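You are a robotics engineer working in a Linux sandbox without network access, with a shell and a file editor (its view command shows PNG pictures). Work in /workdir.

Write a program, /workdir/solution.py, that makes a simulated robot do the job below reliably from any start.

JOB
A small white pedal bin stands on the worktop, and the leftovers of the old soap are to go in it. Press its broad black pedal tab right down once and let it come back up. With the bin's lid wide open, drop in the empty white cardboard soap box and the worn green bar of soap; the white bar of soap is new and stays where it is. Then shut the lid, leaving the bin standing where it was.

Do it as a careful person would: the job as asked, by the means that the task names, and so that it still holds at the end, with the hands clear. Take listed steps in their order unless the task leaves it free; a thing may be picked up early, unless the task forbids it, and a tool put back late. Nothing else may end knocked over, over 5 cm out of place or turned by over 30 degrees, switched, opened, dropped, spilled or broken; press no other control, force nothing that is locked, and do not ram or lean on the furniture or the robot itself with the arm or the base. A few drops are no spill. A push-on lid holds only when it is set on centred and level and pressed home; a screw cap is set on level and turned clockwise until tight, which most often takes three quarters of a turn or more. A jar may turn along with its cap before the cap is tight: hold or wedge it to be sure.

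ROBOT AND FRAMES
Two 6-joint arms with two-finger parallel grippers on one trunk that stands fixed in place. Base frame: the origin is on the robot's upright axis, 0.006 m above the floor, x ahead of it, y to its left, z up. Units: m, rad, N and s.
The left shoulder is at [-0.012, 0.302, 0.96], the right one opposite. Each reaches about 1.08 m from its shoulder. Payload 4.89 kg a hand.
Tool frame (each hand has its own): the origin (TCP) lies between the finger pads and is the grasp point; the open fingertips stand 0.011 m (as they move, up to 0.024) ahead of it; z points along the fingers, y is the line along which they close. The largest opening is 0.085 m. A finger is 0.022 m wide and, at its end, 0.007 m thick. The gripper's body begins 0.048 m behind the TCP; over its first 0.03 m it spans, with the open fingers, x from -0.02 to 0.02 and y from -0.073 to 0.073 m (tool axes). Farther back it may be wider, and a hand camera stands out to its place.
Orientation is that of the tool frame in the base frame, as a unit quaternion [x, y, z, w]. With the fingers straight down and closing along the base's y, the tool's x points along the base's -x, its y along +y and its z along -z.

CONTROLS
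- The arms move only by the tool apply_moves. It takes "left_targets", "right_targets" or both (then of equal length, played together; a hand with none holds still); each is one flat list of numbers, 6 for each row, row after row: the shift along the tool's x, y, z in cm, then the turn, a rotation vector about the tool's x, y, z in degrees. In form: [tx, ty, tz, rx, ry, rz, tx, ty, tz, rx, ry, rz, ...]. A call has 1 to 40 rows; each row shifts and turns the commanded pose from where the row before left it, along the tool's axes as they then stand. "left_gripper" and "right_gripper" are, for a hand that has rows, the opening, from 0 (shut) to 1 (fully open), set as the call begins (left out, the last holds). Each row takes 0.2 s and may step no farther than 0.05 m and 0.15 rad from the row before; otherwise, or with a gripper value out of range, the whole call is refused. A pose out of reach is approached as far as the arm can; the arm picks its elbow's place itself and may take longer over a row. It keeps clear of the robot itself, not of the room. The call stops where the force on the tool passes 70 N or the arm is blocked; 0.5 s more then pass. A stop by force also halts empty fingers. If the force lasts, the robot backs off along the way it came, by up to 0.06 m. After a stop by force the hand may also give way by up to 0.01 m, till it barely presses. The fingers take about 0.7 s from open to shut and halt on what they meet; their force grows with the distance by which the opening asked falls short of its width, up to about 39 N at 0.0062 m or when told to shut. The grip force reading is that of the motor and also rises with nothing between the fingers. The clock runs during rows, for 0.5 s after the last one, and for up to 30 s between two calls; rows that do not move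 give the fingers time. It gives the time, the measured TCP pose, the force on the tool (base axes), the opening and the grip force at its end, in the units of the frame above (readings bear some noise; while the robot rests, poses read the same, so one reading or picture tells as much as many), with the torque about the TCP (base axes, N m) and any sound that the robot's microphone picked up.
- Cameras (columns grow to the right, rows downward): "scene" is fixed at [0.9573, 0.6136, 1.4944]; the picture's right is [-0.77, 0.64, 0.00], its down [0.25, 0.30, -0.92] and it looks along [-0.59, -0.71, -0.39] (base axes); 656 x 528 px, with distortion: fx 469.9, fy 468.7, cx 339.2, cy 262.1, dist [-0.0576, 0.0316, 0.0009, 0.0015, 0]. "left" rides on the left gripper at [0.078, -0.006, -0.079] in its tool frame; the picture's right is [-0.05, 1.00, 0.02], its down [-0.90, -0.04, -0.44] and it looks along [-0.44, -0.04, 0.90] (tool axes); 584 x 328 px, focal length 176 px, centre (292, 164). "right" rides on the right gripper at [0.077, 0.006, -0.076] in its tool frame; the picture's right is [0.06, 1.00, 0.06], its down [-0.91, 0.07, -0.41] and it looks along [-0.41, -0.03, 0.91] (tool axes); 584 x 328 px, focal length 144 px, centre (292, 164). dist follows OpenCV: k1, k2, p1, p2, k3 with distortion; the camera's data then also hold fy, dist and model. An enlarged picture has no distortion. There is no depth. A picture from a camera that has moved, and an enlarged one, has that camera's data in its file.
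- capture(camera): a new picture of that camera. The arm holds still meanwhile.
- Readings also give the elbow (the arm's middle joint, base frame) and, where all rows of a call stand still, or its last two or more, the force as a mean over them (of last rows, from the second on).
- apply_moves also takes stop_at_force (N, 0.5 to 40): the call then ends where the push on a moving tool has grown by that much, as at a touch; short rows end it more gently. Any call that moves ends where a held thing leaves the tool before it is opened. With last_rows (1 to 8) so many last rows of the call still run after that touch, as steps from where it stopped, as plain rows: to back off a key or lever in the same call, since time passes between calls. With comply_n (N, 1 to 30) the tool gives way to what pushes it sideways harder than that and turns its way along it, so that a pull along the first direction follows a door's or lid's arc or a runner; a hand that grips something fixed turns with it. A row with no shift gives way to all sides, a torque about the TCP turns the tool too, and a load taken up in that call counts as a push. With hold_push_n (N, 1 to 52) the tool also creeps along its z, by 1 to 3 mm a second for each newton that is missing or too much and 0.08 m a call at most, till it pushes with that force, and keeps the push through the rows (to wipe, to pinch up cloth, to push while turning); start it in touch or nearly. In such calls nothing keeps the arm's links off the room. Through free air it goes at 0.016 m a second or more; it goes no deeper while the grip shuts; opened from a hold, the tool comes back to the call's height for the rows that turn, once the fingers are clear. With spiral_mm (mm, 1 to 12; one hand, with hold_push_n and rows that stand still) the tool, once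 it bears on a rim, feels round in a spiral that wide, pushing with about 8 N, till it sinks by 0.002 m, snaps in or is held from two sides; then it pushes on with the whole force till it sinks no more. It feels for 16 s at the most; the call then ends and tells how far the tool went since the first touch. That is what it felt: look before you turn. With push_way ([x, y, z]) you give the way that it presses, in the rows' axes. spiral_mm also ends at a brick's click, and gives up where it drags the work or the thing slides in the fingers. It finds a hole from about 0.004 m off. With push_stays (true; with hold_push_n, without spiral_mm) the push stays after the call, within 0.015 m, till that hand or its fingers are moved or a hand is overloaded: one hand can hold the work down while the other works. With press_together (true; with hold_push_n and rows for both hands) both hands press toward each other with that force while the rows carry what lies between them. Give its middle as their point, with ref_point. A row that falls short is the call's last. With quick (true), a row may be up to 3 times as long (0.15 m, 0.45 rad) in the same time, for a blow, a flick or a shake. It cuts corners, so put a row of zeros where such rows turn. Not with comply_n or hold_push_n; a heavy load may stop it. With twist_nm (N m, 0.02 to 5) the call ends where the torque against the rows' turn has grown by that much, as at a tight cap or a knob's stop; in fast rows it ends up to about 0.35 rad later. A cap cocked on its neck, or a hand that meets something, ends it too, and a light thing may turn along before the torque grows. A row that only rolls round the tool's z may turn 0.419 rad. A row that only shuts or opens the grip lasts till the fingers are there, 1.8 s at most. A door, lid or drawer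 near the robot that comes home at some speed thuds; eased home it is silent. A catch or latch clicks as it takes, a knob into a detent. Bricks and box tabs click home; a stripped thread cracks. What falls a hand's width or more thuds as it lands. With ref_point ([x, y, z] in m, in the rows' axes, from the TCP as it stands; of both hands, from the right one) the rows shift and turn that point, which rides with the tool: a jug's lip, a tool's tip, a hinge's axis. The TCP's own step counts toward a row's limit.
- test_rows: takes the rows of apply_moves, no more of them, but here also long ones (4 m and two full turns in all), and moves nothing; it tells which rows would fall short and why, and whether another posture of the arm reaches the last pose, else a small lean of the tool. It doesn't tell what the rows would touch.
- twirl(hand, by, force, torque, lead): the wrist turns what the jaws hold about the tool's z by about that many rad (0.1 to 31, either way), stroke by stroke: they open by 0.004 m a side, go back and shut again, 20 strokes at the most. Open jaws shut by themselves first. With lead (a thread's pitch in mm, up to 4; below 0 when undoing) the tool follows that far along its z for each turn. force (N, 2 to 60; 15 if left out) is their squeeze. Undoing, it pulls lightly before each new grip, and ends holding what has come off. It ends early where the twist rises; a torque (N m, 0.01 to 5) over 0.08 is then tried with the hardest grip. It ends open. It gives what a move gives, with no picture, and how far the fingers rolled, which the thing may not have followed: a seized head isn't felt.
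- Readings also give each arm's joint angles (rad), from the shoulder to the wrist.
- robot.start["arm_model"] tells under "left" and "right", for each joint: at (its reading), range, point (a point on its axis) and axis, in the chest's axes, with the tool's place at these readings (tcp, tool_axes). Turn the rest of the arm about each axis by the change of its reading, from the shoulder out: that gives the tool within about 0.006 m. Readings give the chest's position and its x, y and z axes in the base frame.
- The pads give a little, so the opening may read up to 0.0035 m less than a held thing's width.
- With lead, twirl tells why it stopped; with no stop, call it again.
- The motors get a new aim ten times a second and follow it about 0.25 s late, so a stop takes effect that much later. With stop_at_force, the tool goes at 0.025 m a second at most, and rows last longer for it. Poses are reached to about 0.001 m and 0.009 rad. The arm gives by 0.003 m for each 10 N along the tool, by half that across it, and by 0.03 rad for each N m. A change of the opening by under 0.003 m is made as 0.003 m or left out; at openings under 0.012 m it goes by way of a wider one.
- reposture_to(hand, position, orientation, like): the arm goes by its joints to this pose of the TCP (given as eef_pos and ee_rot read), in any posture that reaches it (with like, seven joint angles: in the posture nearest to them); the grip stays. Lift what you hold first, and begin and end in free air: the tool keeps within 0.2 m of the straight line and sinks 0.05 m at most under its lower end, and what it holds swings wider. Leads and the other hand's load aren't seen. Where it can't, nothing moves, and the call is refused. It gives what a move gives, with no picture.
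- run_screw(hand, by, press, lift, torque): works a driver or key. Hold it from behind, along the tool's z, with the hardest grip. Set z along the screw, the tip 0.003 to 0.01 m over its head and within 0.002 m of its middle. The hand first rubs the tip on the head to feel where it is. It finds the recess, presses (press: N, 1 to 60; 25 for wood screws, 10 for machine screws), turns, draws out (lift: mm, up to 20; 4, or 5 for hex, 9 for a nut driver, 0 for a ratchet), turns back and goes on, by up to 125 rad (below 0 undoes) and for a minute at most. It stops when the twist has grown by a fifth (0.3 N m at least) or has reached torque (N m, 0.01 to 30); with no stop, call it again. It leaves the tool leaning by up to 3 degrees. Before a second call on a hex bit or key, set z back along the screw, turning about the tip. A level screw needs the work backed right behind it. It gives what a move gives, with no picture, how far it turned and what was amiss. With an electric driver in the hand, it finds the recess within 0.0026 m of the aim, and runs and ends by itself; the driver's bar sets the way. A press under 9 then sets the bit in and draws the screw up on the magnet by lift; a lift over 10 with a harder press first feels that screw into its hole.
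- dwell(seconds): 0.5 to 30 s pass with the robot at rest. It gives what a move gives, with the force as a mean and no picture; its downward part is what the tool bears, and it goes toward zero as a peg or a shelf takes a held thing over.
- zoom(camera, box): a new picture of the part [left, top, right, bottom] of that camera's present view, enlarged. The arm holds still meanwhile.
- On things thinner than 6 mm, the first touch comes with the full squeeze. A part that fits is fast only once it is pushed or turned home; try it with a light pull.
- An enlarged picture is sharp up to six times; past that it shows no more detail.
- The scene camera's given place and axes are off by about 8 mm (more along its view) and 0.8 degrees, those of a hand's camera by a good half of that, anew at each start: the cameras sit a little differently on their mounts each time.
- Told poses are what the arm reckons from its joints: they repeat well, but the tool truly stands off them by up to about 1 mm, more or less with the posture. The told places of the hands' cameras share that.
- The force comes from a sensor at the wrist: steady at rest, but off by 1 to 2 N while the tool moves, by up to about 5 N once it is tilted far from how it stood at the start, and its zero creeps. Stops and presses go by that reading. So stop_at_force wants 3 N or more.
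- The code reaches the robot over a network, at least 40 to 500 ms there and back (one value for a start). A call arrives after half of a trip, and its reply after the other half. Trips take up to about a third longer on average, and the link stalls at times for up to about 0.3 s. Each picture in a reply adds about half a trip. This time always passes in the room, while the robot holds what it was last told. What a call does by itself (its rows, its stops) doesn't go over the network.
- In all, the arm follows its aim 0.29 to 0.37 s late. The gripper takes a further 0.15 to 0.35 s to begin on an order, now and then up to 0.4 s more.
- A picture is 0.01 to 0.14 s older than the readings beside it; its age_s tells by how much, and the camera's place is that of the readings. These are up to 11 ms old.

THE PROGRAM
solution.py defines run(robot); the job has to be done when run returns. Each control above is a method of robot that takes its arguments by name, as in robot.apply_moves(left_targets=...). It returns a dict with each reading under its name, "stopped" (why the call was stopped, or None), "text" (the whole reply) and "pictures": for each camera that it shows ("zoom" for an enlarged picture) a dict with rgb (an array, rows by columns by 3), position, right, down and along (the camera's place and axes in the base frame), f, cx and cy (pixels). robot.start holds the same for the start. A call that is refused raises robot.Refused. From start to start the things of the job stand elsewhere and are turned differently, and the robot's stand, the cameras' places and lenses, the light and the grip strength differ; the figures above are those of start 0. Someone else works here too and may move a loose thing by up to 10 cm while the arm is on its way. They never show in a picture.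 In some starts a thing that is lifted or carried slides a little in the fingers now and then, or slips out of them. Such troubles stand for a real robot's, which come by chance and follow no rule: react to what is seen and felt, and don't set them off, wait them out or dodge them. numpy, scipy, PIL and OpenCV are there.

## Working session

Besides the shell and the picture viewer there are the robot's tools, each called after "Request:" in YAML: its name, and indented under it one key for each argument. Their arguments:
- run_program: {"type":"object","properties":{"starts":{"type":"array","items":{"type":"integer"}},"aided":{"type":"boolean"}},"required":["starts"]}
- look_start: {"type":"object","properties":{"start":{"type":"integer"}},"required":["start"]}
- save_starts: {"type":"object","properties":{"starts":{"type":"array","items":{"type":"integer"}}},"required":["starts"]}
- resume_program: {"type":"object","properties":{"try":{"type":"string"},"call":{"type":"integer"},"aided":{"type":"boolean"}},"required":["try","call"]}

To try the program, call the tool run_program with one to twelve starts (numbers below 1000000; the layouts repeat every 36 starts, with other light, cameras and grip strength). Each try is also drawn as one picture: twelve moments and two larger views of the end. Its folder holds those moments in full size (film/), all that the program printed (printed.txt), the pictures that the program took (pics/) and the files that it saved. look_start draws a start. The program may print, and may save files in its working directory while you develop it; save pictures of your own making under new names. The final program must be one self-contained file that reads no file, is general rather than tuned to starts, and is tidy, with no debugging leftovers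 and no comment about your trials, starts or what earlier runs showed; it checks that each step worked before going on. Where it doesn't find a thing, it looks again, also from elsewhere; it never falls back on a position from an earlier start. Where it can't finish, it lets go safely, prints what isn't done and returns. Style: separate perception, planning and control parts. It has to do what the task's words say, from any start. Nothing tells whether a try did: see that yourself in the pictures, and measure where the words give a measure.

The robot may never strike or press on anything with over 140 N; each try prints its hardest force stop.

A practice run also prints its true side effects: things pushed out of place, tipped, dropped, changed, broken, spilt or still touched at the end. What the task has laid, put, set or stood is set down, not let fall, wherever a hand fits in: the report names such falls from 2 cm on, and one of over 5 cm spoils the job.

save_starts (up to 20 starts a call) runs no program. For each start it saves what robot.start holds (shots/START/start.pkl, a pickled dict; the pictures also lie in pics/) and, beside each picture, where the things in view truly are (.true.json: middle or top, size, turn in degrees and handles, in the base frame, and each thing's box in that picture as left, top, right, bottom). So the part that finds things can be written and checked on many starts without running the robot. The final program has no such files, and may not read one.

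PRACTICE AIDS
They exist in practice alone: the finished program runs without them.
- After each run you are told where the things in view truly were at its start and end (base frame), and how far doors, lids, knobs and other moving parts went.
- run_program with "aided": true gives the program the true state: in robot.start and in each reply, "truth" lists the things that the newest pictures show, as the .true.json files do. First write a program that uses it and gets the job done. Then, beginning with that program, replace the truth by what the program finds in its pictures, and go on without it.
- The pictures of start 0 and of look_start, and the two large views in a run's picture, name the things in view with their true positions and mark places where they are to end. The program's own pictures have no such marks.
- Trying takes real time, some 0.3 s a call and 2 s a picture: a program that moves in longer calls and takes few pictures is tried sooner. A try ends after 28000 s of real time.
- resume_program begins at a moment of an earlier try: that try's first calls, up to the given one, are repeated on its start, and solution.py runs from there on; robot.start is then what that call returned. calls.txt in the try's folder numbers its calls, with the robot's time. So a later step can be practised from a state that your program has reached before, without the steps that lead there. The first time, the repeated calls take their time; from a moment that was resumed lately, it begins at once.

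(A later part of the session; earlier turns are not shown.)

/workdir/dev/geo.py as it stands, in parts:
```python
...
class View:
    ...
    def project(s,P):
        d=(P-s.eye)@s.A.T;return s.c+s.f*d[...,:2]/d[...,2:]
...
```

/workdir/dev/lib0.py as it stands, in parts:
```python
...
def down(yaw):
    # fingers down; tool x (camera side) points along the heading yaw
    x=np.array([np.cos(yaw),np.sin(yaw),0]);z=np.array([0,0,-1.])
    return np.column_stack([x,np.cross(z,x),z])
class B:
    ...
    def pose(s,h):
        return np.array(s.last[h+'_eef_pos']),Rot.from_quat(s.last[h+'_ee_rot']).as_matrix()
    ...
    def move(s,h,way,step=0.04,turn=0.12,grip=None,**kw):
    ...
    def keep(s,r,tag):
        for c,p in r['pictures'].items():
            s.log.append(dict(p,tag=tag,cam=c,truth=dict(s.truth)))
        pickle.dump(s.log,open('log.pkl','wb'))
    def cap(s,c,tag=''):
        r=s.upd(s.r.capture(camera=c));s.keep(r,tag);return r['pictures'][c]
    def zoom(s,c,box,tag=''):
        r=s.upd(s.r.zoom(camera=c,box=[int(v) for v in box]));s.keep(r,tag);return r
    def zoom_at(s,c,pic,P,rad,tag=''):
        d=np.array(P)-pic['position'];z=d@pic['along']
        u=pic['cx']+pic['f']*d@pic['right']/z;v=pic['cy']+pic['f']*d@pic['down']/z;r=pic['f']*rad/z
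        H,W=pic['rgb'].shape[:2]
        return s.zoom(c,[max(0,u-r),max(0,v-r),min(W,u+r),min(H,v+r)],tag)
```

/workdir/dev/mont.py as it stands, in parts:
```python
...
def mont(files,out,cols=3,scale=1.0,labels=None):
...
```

View /workdir/dev/m1.png

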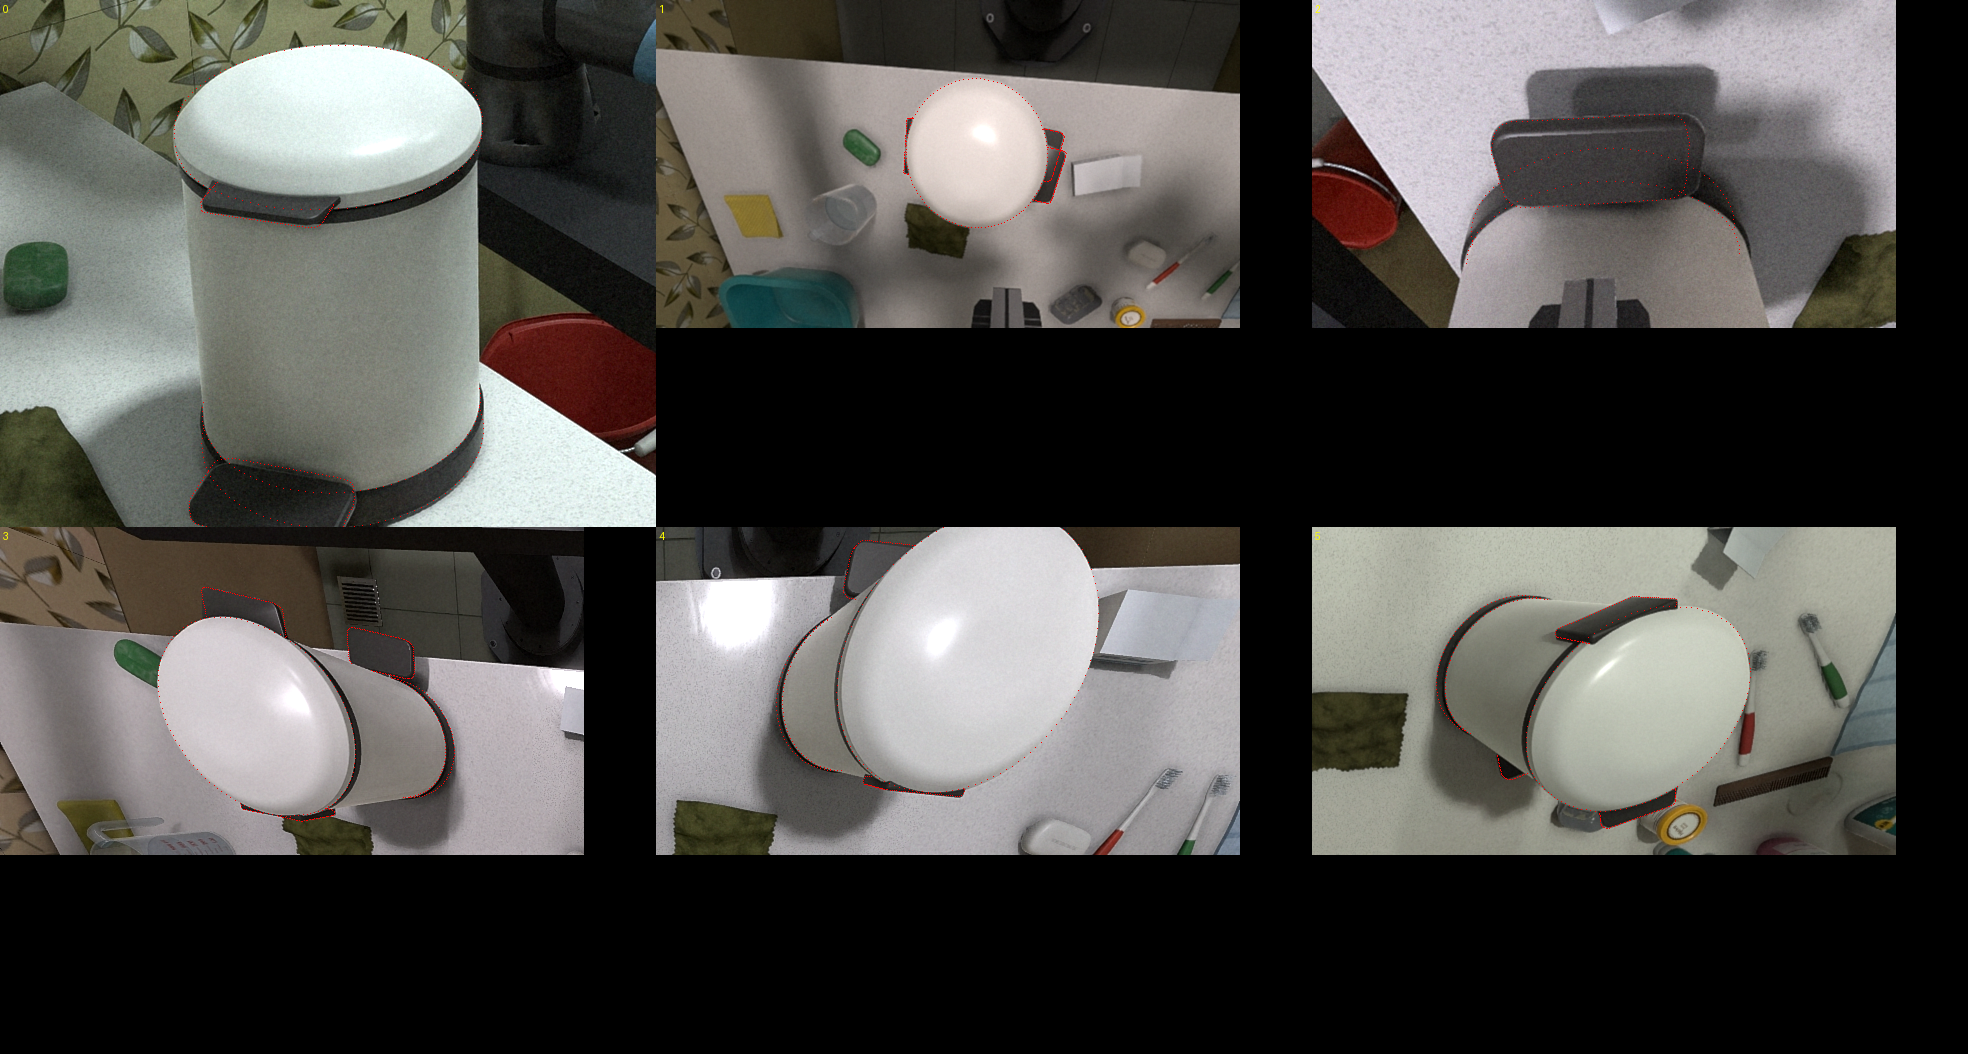

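```bash
cd /workdir; sed -e "s/^            print('move'.*/            pass/" -e "s/truth=dict(s.truth)/truth=dict(s.truth),state={k:v for k,v in s.last.items() if k not in('pictures','truth')}/" dev/lib0.py > solution.py; cat >> solution.py <<'E'
def zoom_pts(b,c,pic,P,tag):
    d=np.array(P)-pic['position'];z=d@pic['along']
    u=pic['cx']+pic['f']*d@pic['right']/z;v=pic['cy']+pic['f']*d@pic['down']/z
    H,W=pic['rgb'].shape[:2]
    return b.zoom(c,[max(0,u.min()),max(0,v.min()),min(W,u.max()),min(H,v.max())],tag)
def run(robot):
    b=B(robot);T=b.truth
    b.keep(robot.start,'start')
    c=np.array(T['pedal bin']['centre'])
    bx=np.array(T['empty soap box']['centre'])
    for h,s in (('left',1),('right',-1)):
        b.move(h,[([0.48,0.33*s,1.33],down(np.pi))])
    for h,s in (('left',1),('right',-1)):
        p=b.cap(h,'survey_'+h)
        P,R=b.pose(h)
        zoom_pts(b,h,p,[P+R@[x,y,z] for x in(-0.02,0.025) for y in(-0.06,0.06) for z in(-0.02,0.02)],'fingers_'+h)
        zoom_pts(b,h,p,[[x,s*y,0.84] for x in (0.3,0.85) for y in (0,0.65)],'tile_'+h)
        zoom_pts(b,h,p,[c+[0.15*np.cos(a),0.15*np.sin(a),z] for a in np.arange(8)*np.pi/4 for z in (-0.11,0.12)],'bin_'+h)
    b.move('left',[(bx+[0.0,0.0,0.1],down(np.pi))])
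    p=b.cap('left','near_left');b.zoom_at('left',p,bx,0.11,'box')
E
```

```text
(no output)
```

Request:
run_program:
  starts: [4,7,14,39,46,55]
  aided: true

```text
start 4: the program ran to its end; ended at 10 s after 13 calls; force stops 0; side effects: none; picture: runs/007_start4/film.png
truly, at the start (base frame, m): pedal middle [0.553, 0.031, 0.888], turned to -0.0 degrees (shut 0.0, open 6.0); pedal bin lid middle [0.665, 0.07, 1.092], turned to -0.0 degrees (shut 0.0, open 94.0); empty soap box middle [0.551, 0.536, 0.872], turned -114.0 degrees; pedal bin middle [0.666, 0.07, 0.961], turned -71.0 degrees; bar of soap middle [0.55, -0.194, 0.86], turned 178.0 degrees
truly, at the end (base frame, m): pedal middle [0.553, 0.031, 0.888], turned to -0.0 degrees (shut 0.0, open 6.0); pedal bin lid middle [0.665, 0.07, 1.092], turned to -0.0 degrees (shut 0.0, open 94.0); empty soap box middle [0.551, 0.536, 0.872], turned -114.0 degrees; pedal bin middle [0.666, 0.07, 0.961], turned -71.0 degrees; bar of soap middle [0.55, -0.194, 0.86], turned 178.0 degrees; toothbrush middle [0.716, 0.548, 0.857], turned -176.0 degrees; toothbrush middle [0.763, 0.5, 0.857], turned -166.0 degrees; bar of soap middle [0.715, 0.371, 0.862], turned -104.0 degrees; top left wash counter drawer middle [0.668, 0.634, 0.735], slid to 0.0 (shut 0.0, open 0.605); face cloth middle [0.73, 0.742, 0.852], its own corners [[0.854, 0.644, 0.855], [0.831, 0.86, 0.851], [0.612, 0.837, 0.852], [0.636, 0.62, 0.851]], 100% lying open; lid middle [0.864, 0.406, 0.897], turned -94.0 degrees; body butter jar middle [0.864, 0.406, 0.873], turned -94.0 degrees; comb middle [0.896, 0.571, 0.851], turned 104.0 degrees; second left wash counter drawer middle [0.668, 0.634, 0.603], slid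 to 0.0 (shut 0.0, open 0.605)
truly, parts that move: pedal turns from 0 (shut) to 6 (open) degrees: -0 at the start, -0 to -0 on the way, -0 at the end; pedal bin lid turns from 0 (shut) to 94 (open) degrees: -0 at the start, -0 to -0 on the way, -0 at the end; top left wash counter drawer slides from 0 (shut) to 605 (open) mm: 0 at the start, 0 to 0 on the way, 0 at the end; second left wash counter drawer slides from 0 (shut) to 605 (open) mm: 0 at the start, 0 to 0 on the way, 0 at the end

start 7: the program ran to its end; ended at 11 s after 13 calls; force stops 0; side effects: none; picture: runs/007_start7/film.png
truly, at the start (base frame, m): pedal middle [0.464, -0.04, 0.873], turned to -0.0 degrees (shut 0.0, open 6.0); pedal bin lid middle [0.443, -0.157, 1.077], turned to -0.0 degrees (shut 0.0, open 94.0); empty soap box middle [0.498, 0.086, 0.857], turned 102.0 degrees; pedal bin middle [0.443, -0.158, 0.946], turned 170.0 degrees; bar of soap middle [0.462, -0.418, 0.845], turned 49.0 degrees
truly, at the end (base frame, m): pedal middle [0.464, -0.04, 0.873], turned to -0.0 degrees (shut 0.0, open 6.0); pedal bin lid middle [0.443, -0.157, 1.077], turned to -0.0 degrees (shut 0.0, open 94.0); empty soap box middle [0.498, 0.086, 0.857], turned 102.0 degrees; pedal bin middle [0.443, -0.158, 0.946], turned 170.0 degrees; bar of soap middle [0.462, -0.418, 0.845], turned 49.0 degrees; bar of soap middle [0.681, 0.222, 0.848], turned -113.0 degrees; toothbrush middle [0.703, 0.309, 0.842], turned 146.0 degrees; soap dish middle [0.833, 0.087, 0.846], turned -43.0 degrees; lid middle [0.841, 0.217, 0.882], turned -145.0 degrees; body butter jar middle [0.841, 0.217, 0.859], turned -145.0 degrees; wiping rag middle [0.649, -0.272, 0.839], its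 own corners [[0.726, -0.207, 0.835], [0.699, -0.351, 0.837], [0.668, -0.351, 0.835], [0.71, -0.212, 0.843]], 54% lying open; toothbrush middle [0.718, 0.433, 0.842], turned 159.0 degrees
truly, parts that move: pedal turns from 0 (shut) to 6 (open) degrees: -0 at the start, -0 to -0 on the way, -0 at the end; pedal bin lid turns from 0 (shut) to 94 (open) degrees: -0 at the start, -0 to -0 on the way, -0 at the end

start 14: the program ran to its end; ended at 10 s after 13 calls; force stops 0; side effects: none; picture: runs/007_start14/film.png
truly, at the start (base frame, m): pedal middle [0.755, 0.061, 0.871], turned to -0.0 degrees (shut 0.0, open 6.0); pedal bin lid middle [0.643, 0.021, 1.075], turned to -0.0 degrees (shut 0.0, open 94.0); empty soap box middle [0.481, 0.291, 0.855], turned -31.0 degrees; pedal bin middle [0.642, 0.02, 0.944], turned 110.0 degrees; bar of soap middle [0.481, -0.469, 0.843], turned -72.0 degrees
truly, at the end (base frame, m): pedal middle [0.755, 0.061, 0.871], turned to -0.0 degrees (shut 0.0, open 6.0); pedal bin lid middle [0.643, 0.021, 1.075], turned to -0.0 degrees (shut 0.0, open 94.0); empty soap box middle [0.481, 0.291, 0.855], turned -31.0 degrees; pedal bin middle [0.642, 0.02, 0.944], turned 110.0 degrees; bar of soap middle [0.481, -0.469, 0.843], turned -72.0 degrees; bar of soap middle [0.673, 0.302, 0.845], turned -105.0 degrees; toothbrush middle [0.671, 0.485, 0.84], turned -137.0 degrees; toothbrush middle [0.734, 0.403, 0.84], turned -163.0 degrees; top left wash counter drawer middle [0.632, 0.566, 0.718], slid to 0.0 (shut 0.0, open 0.605); soap dish middle [0.846, 0.194, 0.844], turned -21.0 degrees; lid middle [0.896, 0.322, 0.88], turned -131.0 degrees; comb middle [0.859, 0.498, 0.834], turned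 103.0 degrees
truly, parts that move: pedal turns from 0 (shut) to 6 (open) degrees: -0 at the start, -0 to -0 on the way, -0 at the end; pedal bin lid turns from 0 (shut) to 94 (open) degrees: -0 at the start, -0 to -0 on the way, -0 at the end; top left wash counter drawer slides from 0 (shut) to 605 (open) mm: 0 at the start, 0 to 0 on the way, 0 at the end

start 39: the program ran to its end; ended at 8 s after 13 calls; force stops 0; side effects: none; picture: runs/007_start39/film.png
truly, at the start (base frame, m): pedal middle [0.653, -0.151, 0.886], turned to -0.0 degrees (shut 0.0, open 6.0); pedal bin lid middle [0.537, -0.127, 1.09], turned to -0.0 degrees (shut 0.0, open 94.0); empty soap box middle [0.526, 0.137, 0.871], turned -92.0 degrees; pedal bin middle [0.536, -0.127, 0.96], turned 78.0 degrees; bar of soap middle [0.422, -0.271, 0.858], turned 121.0 degrees
truly, at the end (base frame, m): pedal middle [0.653, -0.151, 0.886], turned to -0.0 degrees (shut 0.0, open 6.0); pedal bin lid middle [0.537, -0.127, 1.09], turned to -0.0 degrees (shut 0.0, open 94.0); empty soap box middle [0.526, 0.137, 0.871], turned -92.0 degrees; pedal bin middle [0.536, -0.127, 0.96], turned 78.0 degrees; bar of soap middle [0.422, -0.271, 0.858], turned 121.0 degrees; bar of soap middle [0.731, 0.161, 0.861], turned -114.0 degrees; toothbrush middle [0.721, 0.3, 0.856], turned 177.0 degrees; toothbrush middle [0.77, 0.345, 0.856], turned 179.0 degrees; lid middle [0.893, 0.167, 0.896], turned -119.0 degrees; body butter jar middle [0.893, 0.167, 0.872], turned -119.0 degrees; soap dish middle [0.885, 0.017, 0.859], turned -65.0 degrees
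truly, parts that move: pedal turns from 0 (shut) to 6 (open) degrees: -0 at the start, -0 to -0 on the way, -0 at the end; pedal bin lid turns from 0 (shut) to 94 (open) degrees: -0 at the start, -0 to -0 on the way, -0 at the end; top left wash counter drawer slides from 0 (shut) to 605 (open) mm: 0 at the start, 0 to 0 on the way, 0 at the end

start 46: the program ran to its end; ended at 8 s after 13 calls; force stops 0; side effects: none; picture: runs/007_start46/film.png
truly, at the start (base frame, m): pedal middle [0.383, 0.031, 0.876], turned to -0.0 degrees (shut 0.0, open 6.0); pedal bin lid middle [0.502, 0.021, 1.08], turned to -0.0 degrees (shut 0.0, open 94.0); empty soap box middle [0.598, 0.319, 0.861], turned -107.0 degrees; pedal bin middle [0.503, 0.021, 0.95], turned -95.0 degrees; bar of soap middle [0.504, -0.365, 0.848], turned -30.0 degrees
truly, at the end (base frame, m): pedal middle [0.383, 0.031, 0.876], turned to -0.0 degrees (shut 0.0, open 6.0); pedal bin lid middle [0.502, 0.021, 1.08], turned to -0.0 degrees (shut 0.0, open 94.0); empty soap box middle [0.598, 0.319, 0.861], turned -107.0 degrees; pedal bin middle [0.503, 0.021, 0.95], turned -95.0 degrees; bar of soap middle [0.504, -0.365, 0.848], turned -30.0 degrees; bar of soap middle [0.753, 0.201, 0.851], turned -116.0 degrees; toothbrush middle [0.779, 0.39, 0.845], turned -174.0 degrees; toothbrush middle [0.825, 0.297, 0.845], turned -171.0 degrees; face cloth middle [0.842, 0.561, 0.84], its own corners [[0.944, 0.44, 0.843], [0.964, 0.656, 0.84], [0.745, 0.677, 0.84], [0.726, 0.46, 0.84]], 100% lying open; lid middle [0.963, 0.21, 0.885], turned -163.0 degrees; comb middle [0.97, 0.36, 0.839], turned 92.0 degrees; body butter jar middle [0.963, 0.21, 0.862], turned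 -163.0 degrees; soap dish middle [0.896, 0.053, 0.849], turned -102.0 degrees
truly, parts that move: pedal turns from 0 (shut) to 6 (open) degrees: -0 at the start, -0 to -0 on the way, -0 at the end; pedal bin lid turns from 0 (shut) to 94 (open) degrees: -0 at the start, -0 to -0 on the way, -0 at the end; top left wash counter drawer slides from 0 (shut) to 605 (open) mm: 0 at the start, 0 to 0 on the way, 0 at the end; second left wash counter drawer slides from 0 (shut) to 605 (open) mm: 0 at the start, 0 to 0 on the way, 0 at the end

start 55: the program ran to its end; ended at 10 s after 13 calls; force stops 0; side effects: none; picture: runs/007_start55/film.png
truly, at the start (base frame, m): pedal middle [0.616, -0.016, 0.885], turned to -0.0 degrees (shut 0.0, open 6.0); pedal bin lid middle [0.657, 0.095, 1.089], turned to -0.0 degrees (shut 0.0, open 94.0); empty soap box middle [0.426, 0.424, 0.87], turned 131.0 degrees; pedal bin middle [0.658, 0.097, 0.959], turned -20.0 degrees; bar of soap middle [0.476, -0.198, 0.857], turned 135.0 degrees
truly, at the end (base frame, m): pedal middle [0.616, -0.016, 0.885], turned to -0.0 degrees (shut 0.0, open 6.0); pedal bin lid middle [0.657, 0.095, 1.089], turned to -0.0 degrees (shut 0.0, open 94.0); empty soap box middle [0.426, 0.424, 0.87], turned 131.0 degrees; pedal bin middle [0.658, 0.097, 0.959], turned -20.0 degrees; bar of soap middle [0.476, -0.198, 0.857], turned 135.0 degrees; toothbrush middle [0.691, 0.483, 0.854], turned -175.0 degrees; bar of soap middle [0.695, 0.305, 0.86], turned -104.0 degrees; toothbrush middle [0.705, 0.411, 0.854], turned -169.0 degrees; top left wash counter drawer middle [0.649, 0.567, 0.732], slid to 0.0 (shut 0.0, open 0.605); face cloth middle [0.711,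 0.675, 0.849], its own corners [[0.835, 0.576, 0.852], [0.813, 0.793, 0.849], [0.594, 0.77, 0.849], [0.617, 0.554, 0.849]], 100% lying open
truly, parts that move: pedal turns from 0 (shut) to 6 (open) degrees: -0 at the start, -0 to -0 on the way, -0 at the end; pedal bin lid turns from 0 (shut) to 94 (open) degrees: -0 at the start, -0 to -0 on the way, -0 at the end; top left wash counter drawer slides from 0 (shut) to 605 (open) mm: 0 at the start, 0 to 0 on the way, 0 at the end
```

```bash
cd /workdir; cat > dev/fing.py <<'E'
from geo import *
from scipy.spatial.transform import Rotation as Rot
ims=[]
for f in sorted(glob.glob('runs/007_*/log.pkl')):
  for p in pickle.load(open(f,'rb')):
    if p['tag'].startswith('fingers'):
        h=p['tag'][8:];S=p['state'];P=np.array(S[h+'_eef_pos']);R=Rot.from_quat(S[h+'_ee_rot']).as_matrix();v=View(p);w=S[h+'_width']/2
        im=(255*(v.rgb/255.)**0.6).astype('u1')
        for s in(1,-1):
            C=np.array([[x,s*y,z] for x in(-.011,.011) for y in(w,w+.0075) for z in(-.0265,.011)]);U=v.project(C@R.T+P)
            for i in range(8):
                for k in(1,2,4):
                    if not i&k:cv2.line(im,tuple(np.round(U[i]).astype(int).tolist()),tuple(np.round(U[i|k]).astype(int).tolist()),(255,0,0))
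        ims.append(im)
mont(ims[:9],'dev/m1.png',3,1)
E
python3 dev/fing.py
```

```text
(no output)
```

View /workdir/dev/m1.png

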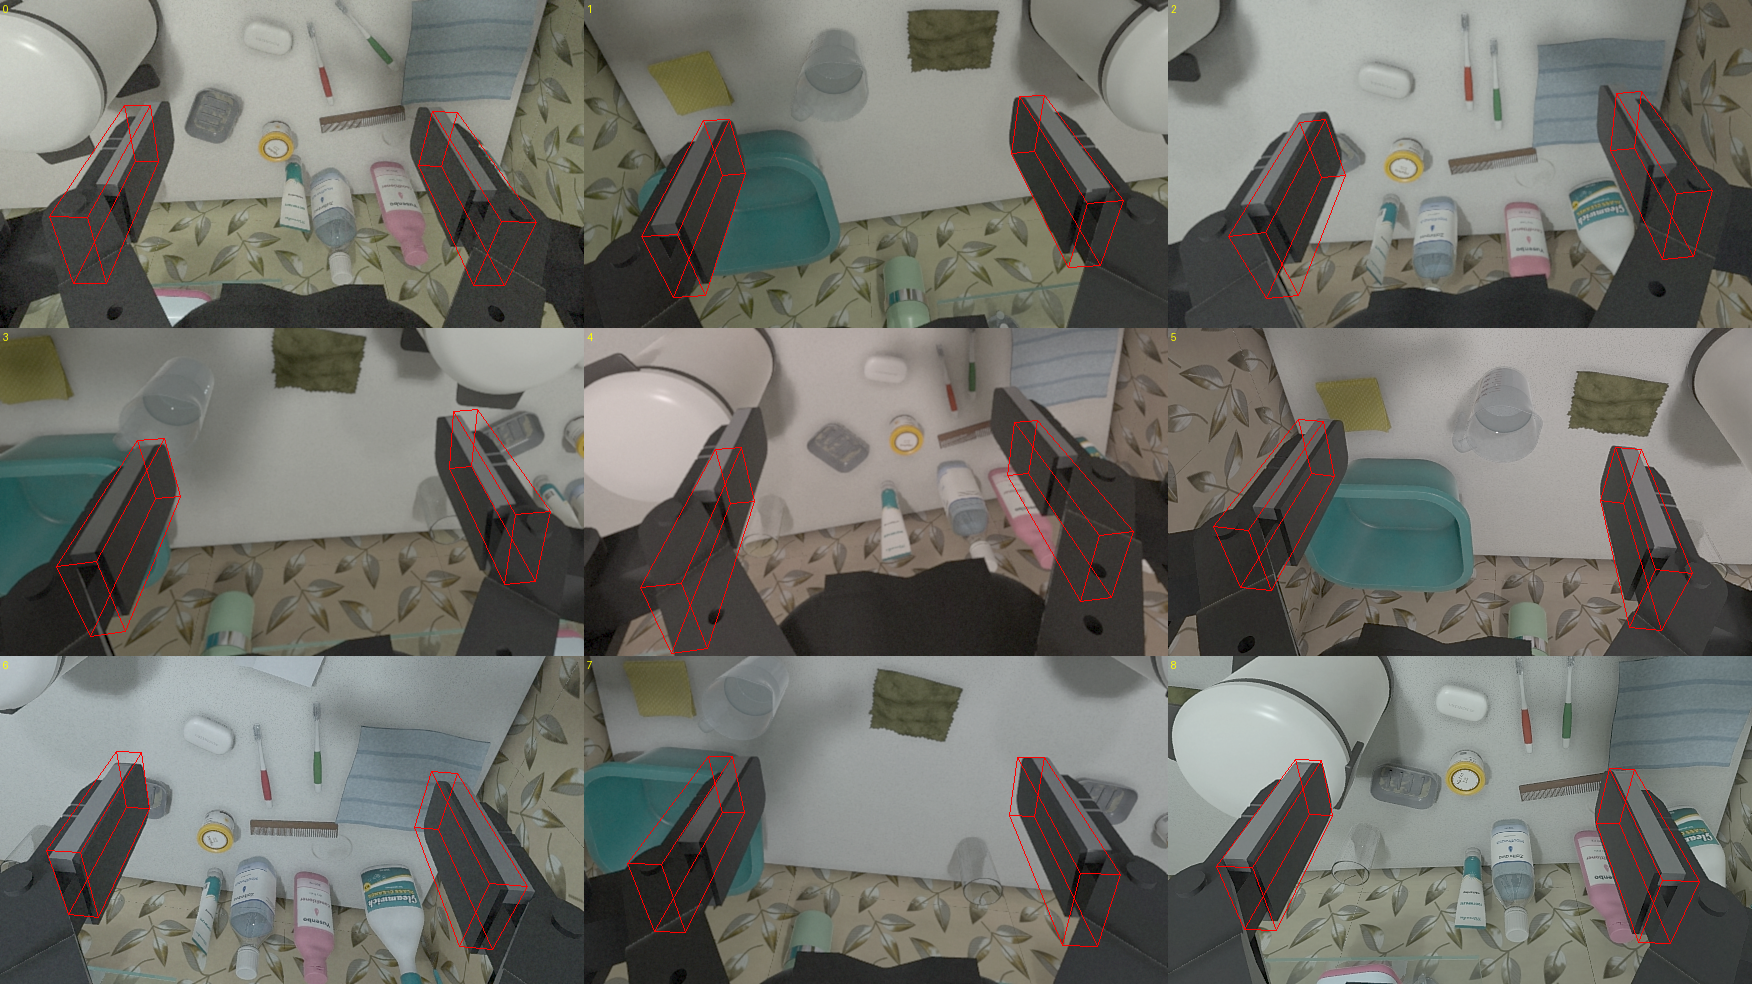

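```bash
cd /workdir; python3 - <<'E'
import pickle,sys,numpy as np,cv2
sys.path.insert(0,'dev');from mont import mont
L=pickle.load(open('runs/005_start5/log.pkl','rb'))
P=[p for p in L if p['tag'] in('wall_left','wall_right') or p['cam']=='scene']
mont([(255*(p['rgb']/255.)**0.7).astype('u1') for p in P],'dev/m1.png',2,1.5)
E
```

```text
(no output)
```

View /workdir/dev/m1.png

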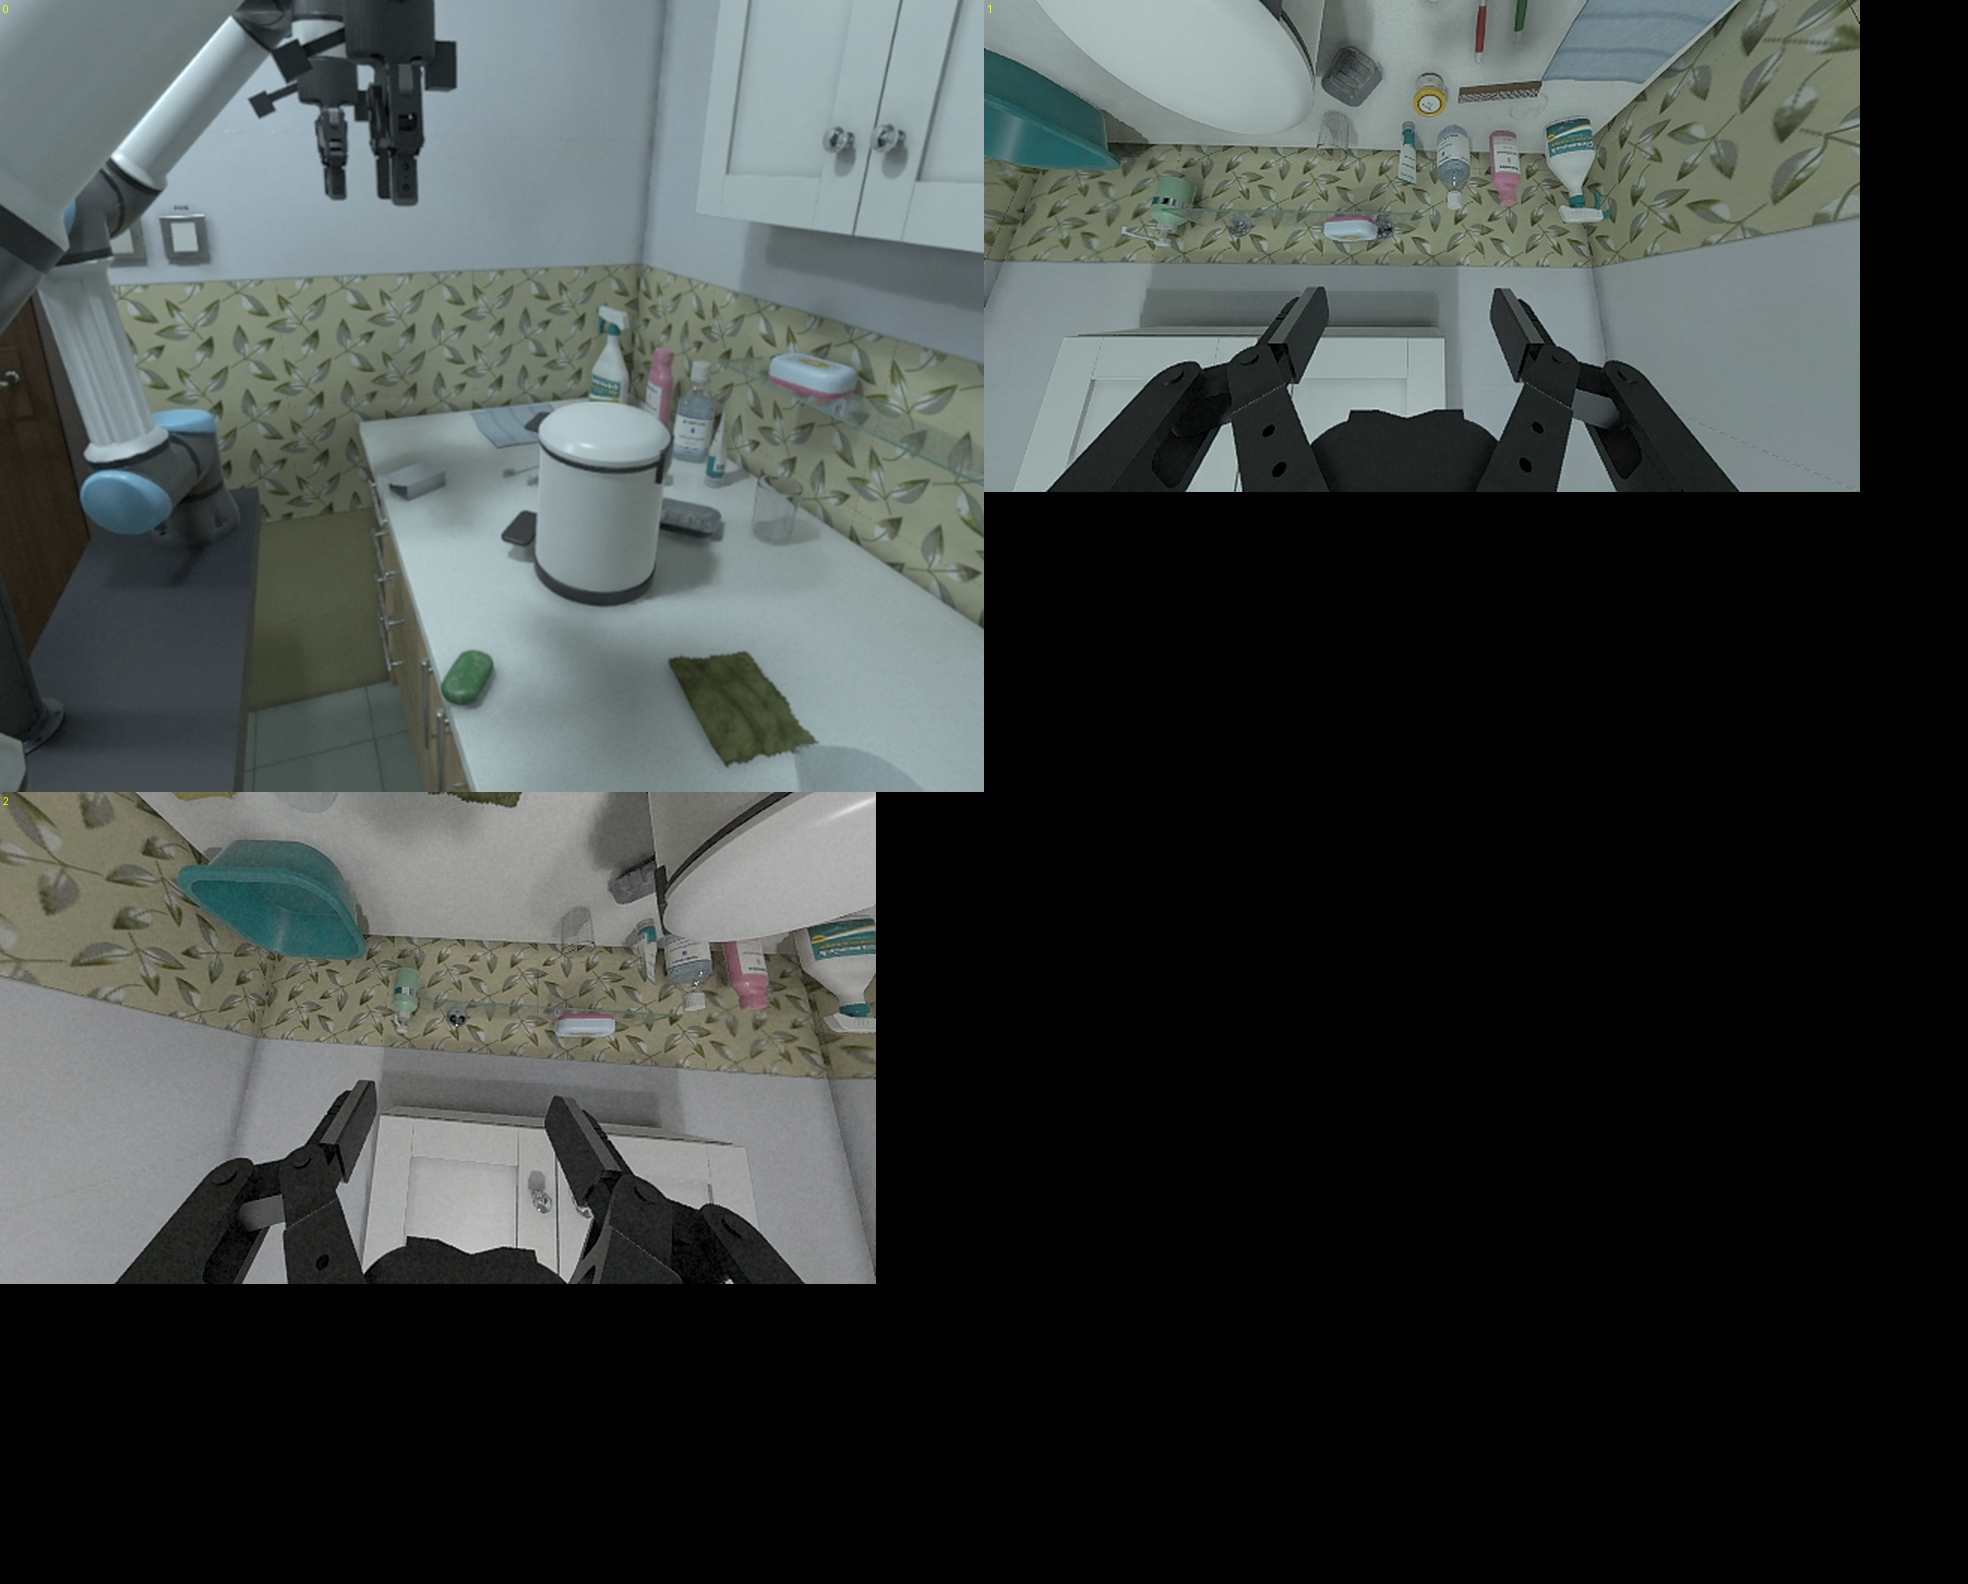

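```bash
cd /workdir; python3 - <<'E'
import pickle,sys,numpy as np,cv2
L=pickle.load(open('runs/005_start5/log.pkl','rb'))
P={p['tag']:p for p in L};S=[p for p in L if p['cam']=='scene'][0]
def ray(p,u):
    d=p['along']+p['right']*(u[0]/1.5-p['cx'])/p['f']+p['down']*(u[1]/1.5-p['cy'])/p['f'];return p['position'],d/np.linalg.norm(d)
def tri(l,r):
    A=0;b=0
    for o,d in(ray(P['wall_left'],(l[0]-984,l[1])),ray(P['wall_right'],(r[0],r[1]-792))):
        M=np.eye(3)-np.outer(d,d);A=A+M;b=b+M@o
    return np.round(np.linalg.solve(A,b),3)
for n,l,r in [('cab+',(1445,337),(746,1147)),('cab-',(1064,337),(381,1115)),('case',(1350,228),(585,1023)),('tumbler top',(1333,148),(579,942)),('wall corner',(1592,268),(827,1079)),('wall corner-',(1000,262),(258,1037)),('mouthwash',(1454,204),(694,1005)),('tube',(1407,181),(650,980)),('pump',(1160,238),(402,1026))]:print(n,tri(l,r))
cv2.imwrite('dev/m1.png',cv2.resize((255*(np.hstack([S['rgb'][:150,140:330],pickle.load(open('shots/7/start.pkl','rb'))['pictures']['scene']['rgb'][40:190,230:450],pickle.load(open('shots/17/start.pkl','rb'))['pictures']['scene']['rgb'][:150,170:390]])/255.)**0.5).astype('u1')[...,::-1],None,fx=2.5,fy=2.5,interpolation=cv2.INTER_CUBIC))
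for s in range(20):
    d=pickle.load(open(f'shots/{s}/start.pkl','rb'))
    print([np.round((d['pictures'][h]['position']-d[h+'_eef_pos'])*[-1000,1000,-1000]).astype(int).tolist() for h in('left','right')],end=' ')
E
```

```text
cab+ [0.969 0.315 1.359]
cab- [ 0.988 -0.372  1.359]
case [1.072 0.099 1.115]
tumbler top [1.015 0.058 0.93 ]
wall corner [1.113 0.727 1.205]
wall corner- [ 1.155 -0.803  1.196]
mouthwash [1.051 0.353 1.056]
tube [1.033 0.237 1.006]
pump [ 1.103 -0.372  1.143]
[[78, -4, -79], [77, 6, -76]] [[83, -5, -78], [75, 6, -77]] [[83, -3, -80], [80, 1, -78]] [[77, 2, -78], [86, -3, -82]] [[78, -5, -70], [84, 6, -79]] [[78, 3, -81], [77, -4, -82]] [[78, 1, -83], [80, 2, -79]] [[78, 4, -79], [80, -4, -80]] [[86, 7, -82], [86, 0, -81]] [[85, 2, -81], [78, -1, -77]] [[77, 2, -79], [83, 5, -77]] [[81, -1, -81], [78, 2, -78]] [[81, 6, -81], [79, 4, -82]] [[78, -2, -82], [79, -6, -78]] [[77, -5, -77], [80, 0, -80]] [[83, -1, -80], [84, -6, -80]] [[86, -4, -81], [80, -5, -82]] [[80, -1, -79], [83, 2, -80]] [[82, 7, -79], [83, 6, -82]] [[76, 4, -76], [83, 1, -79]] 
```

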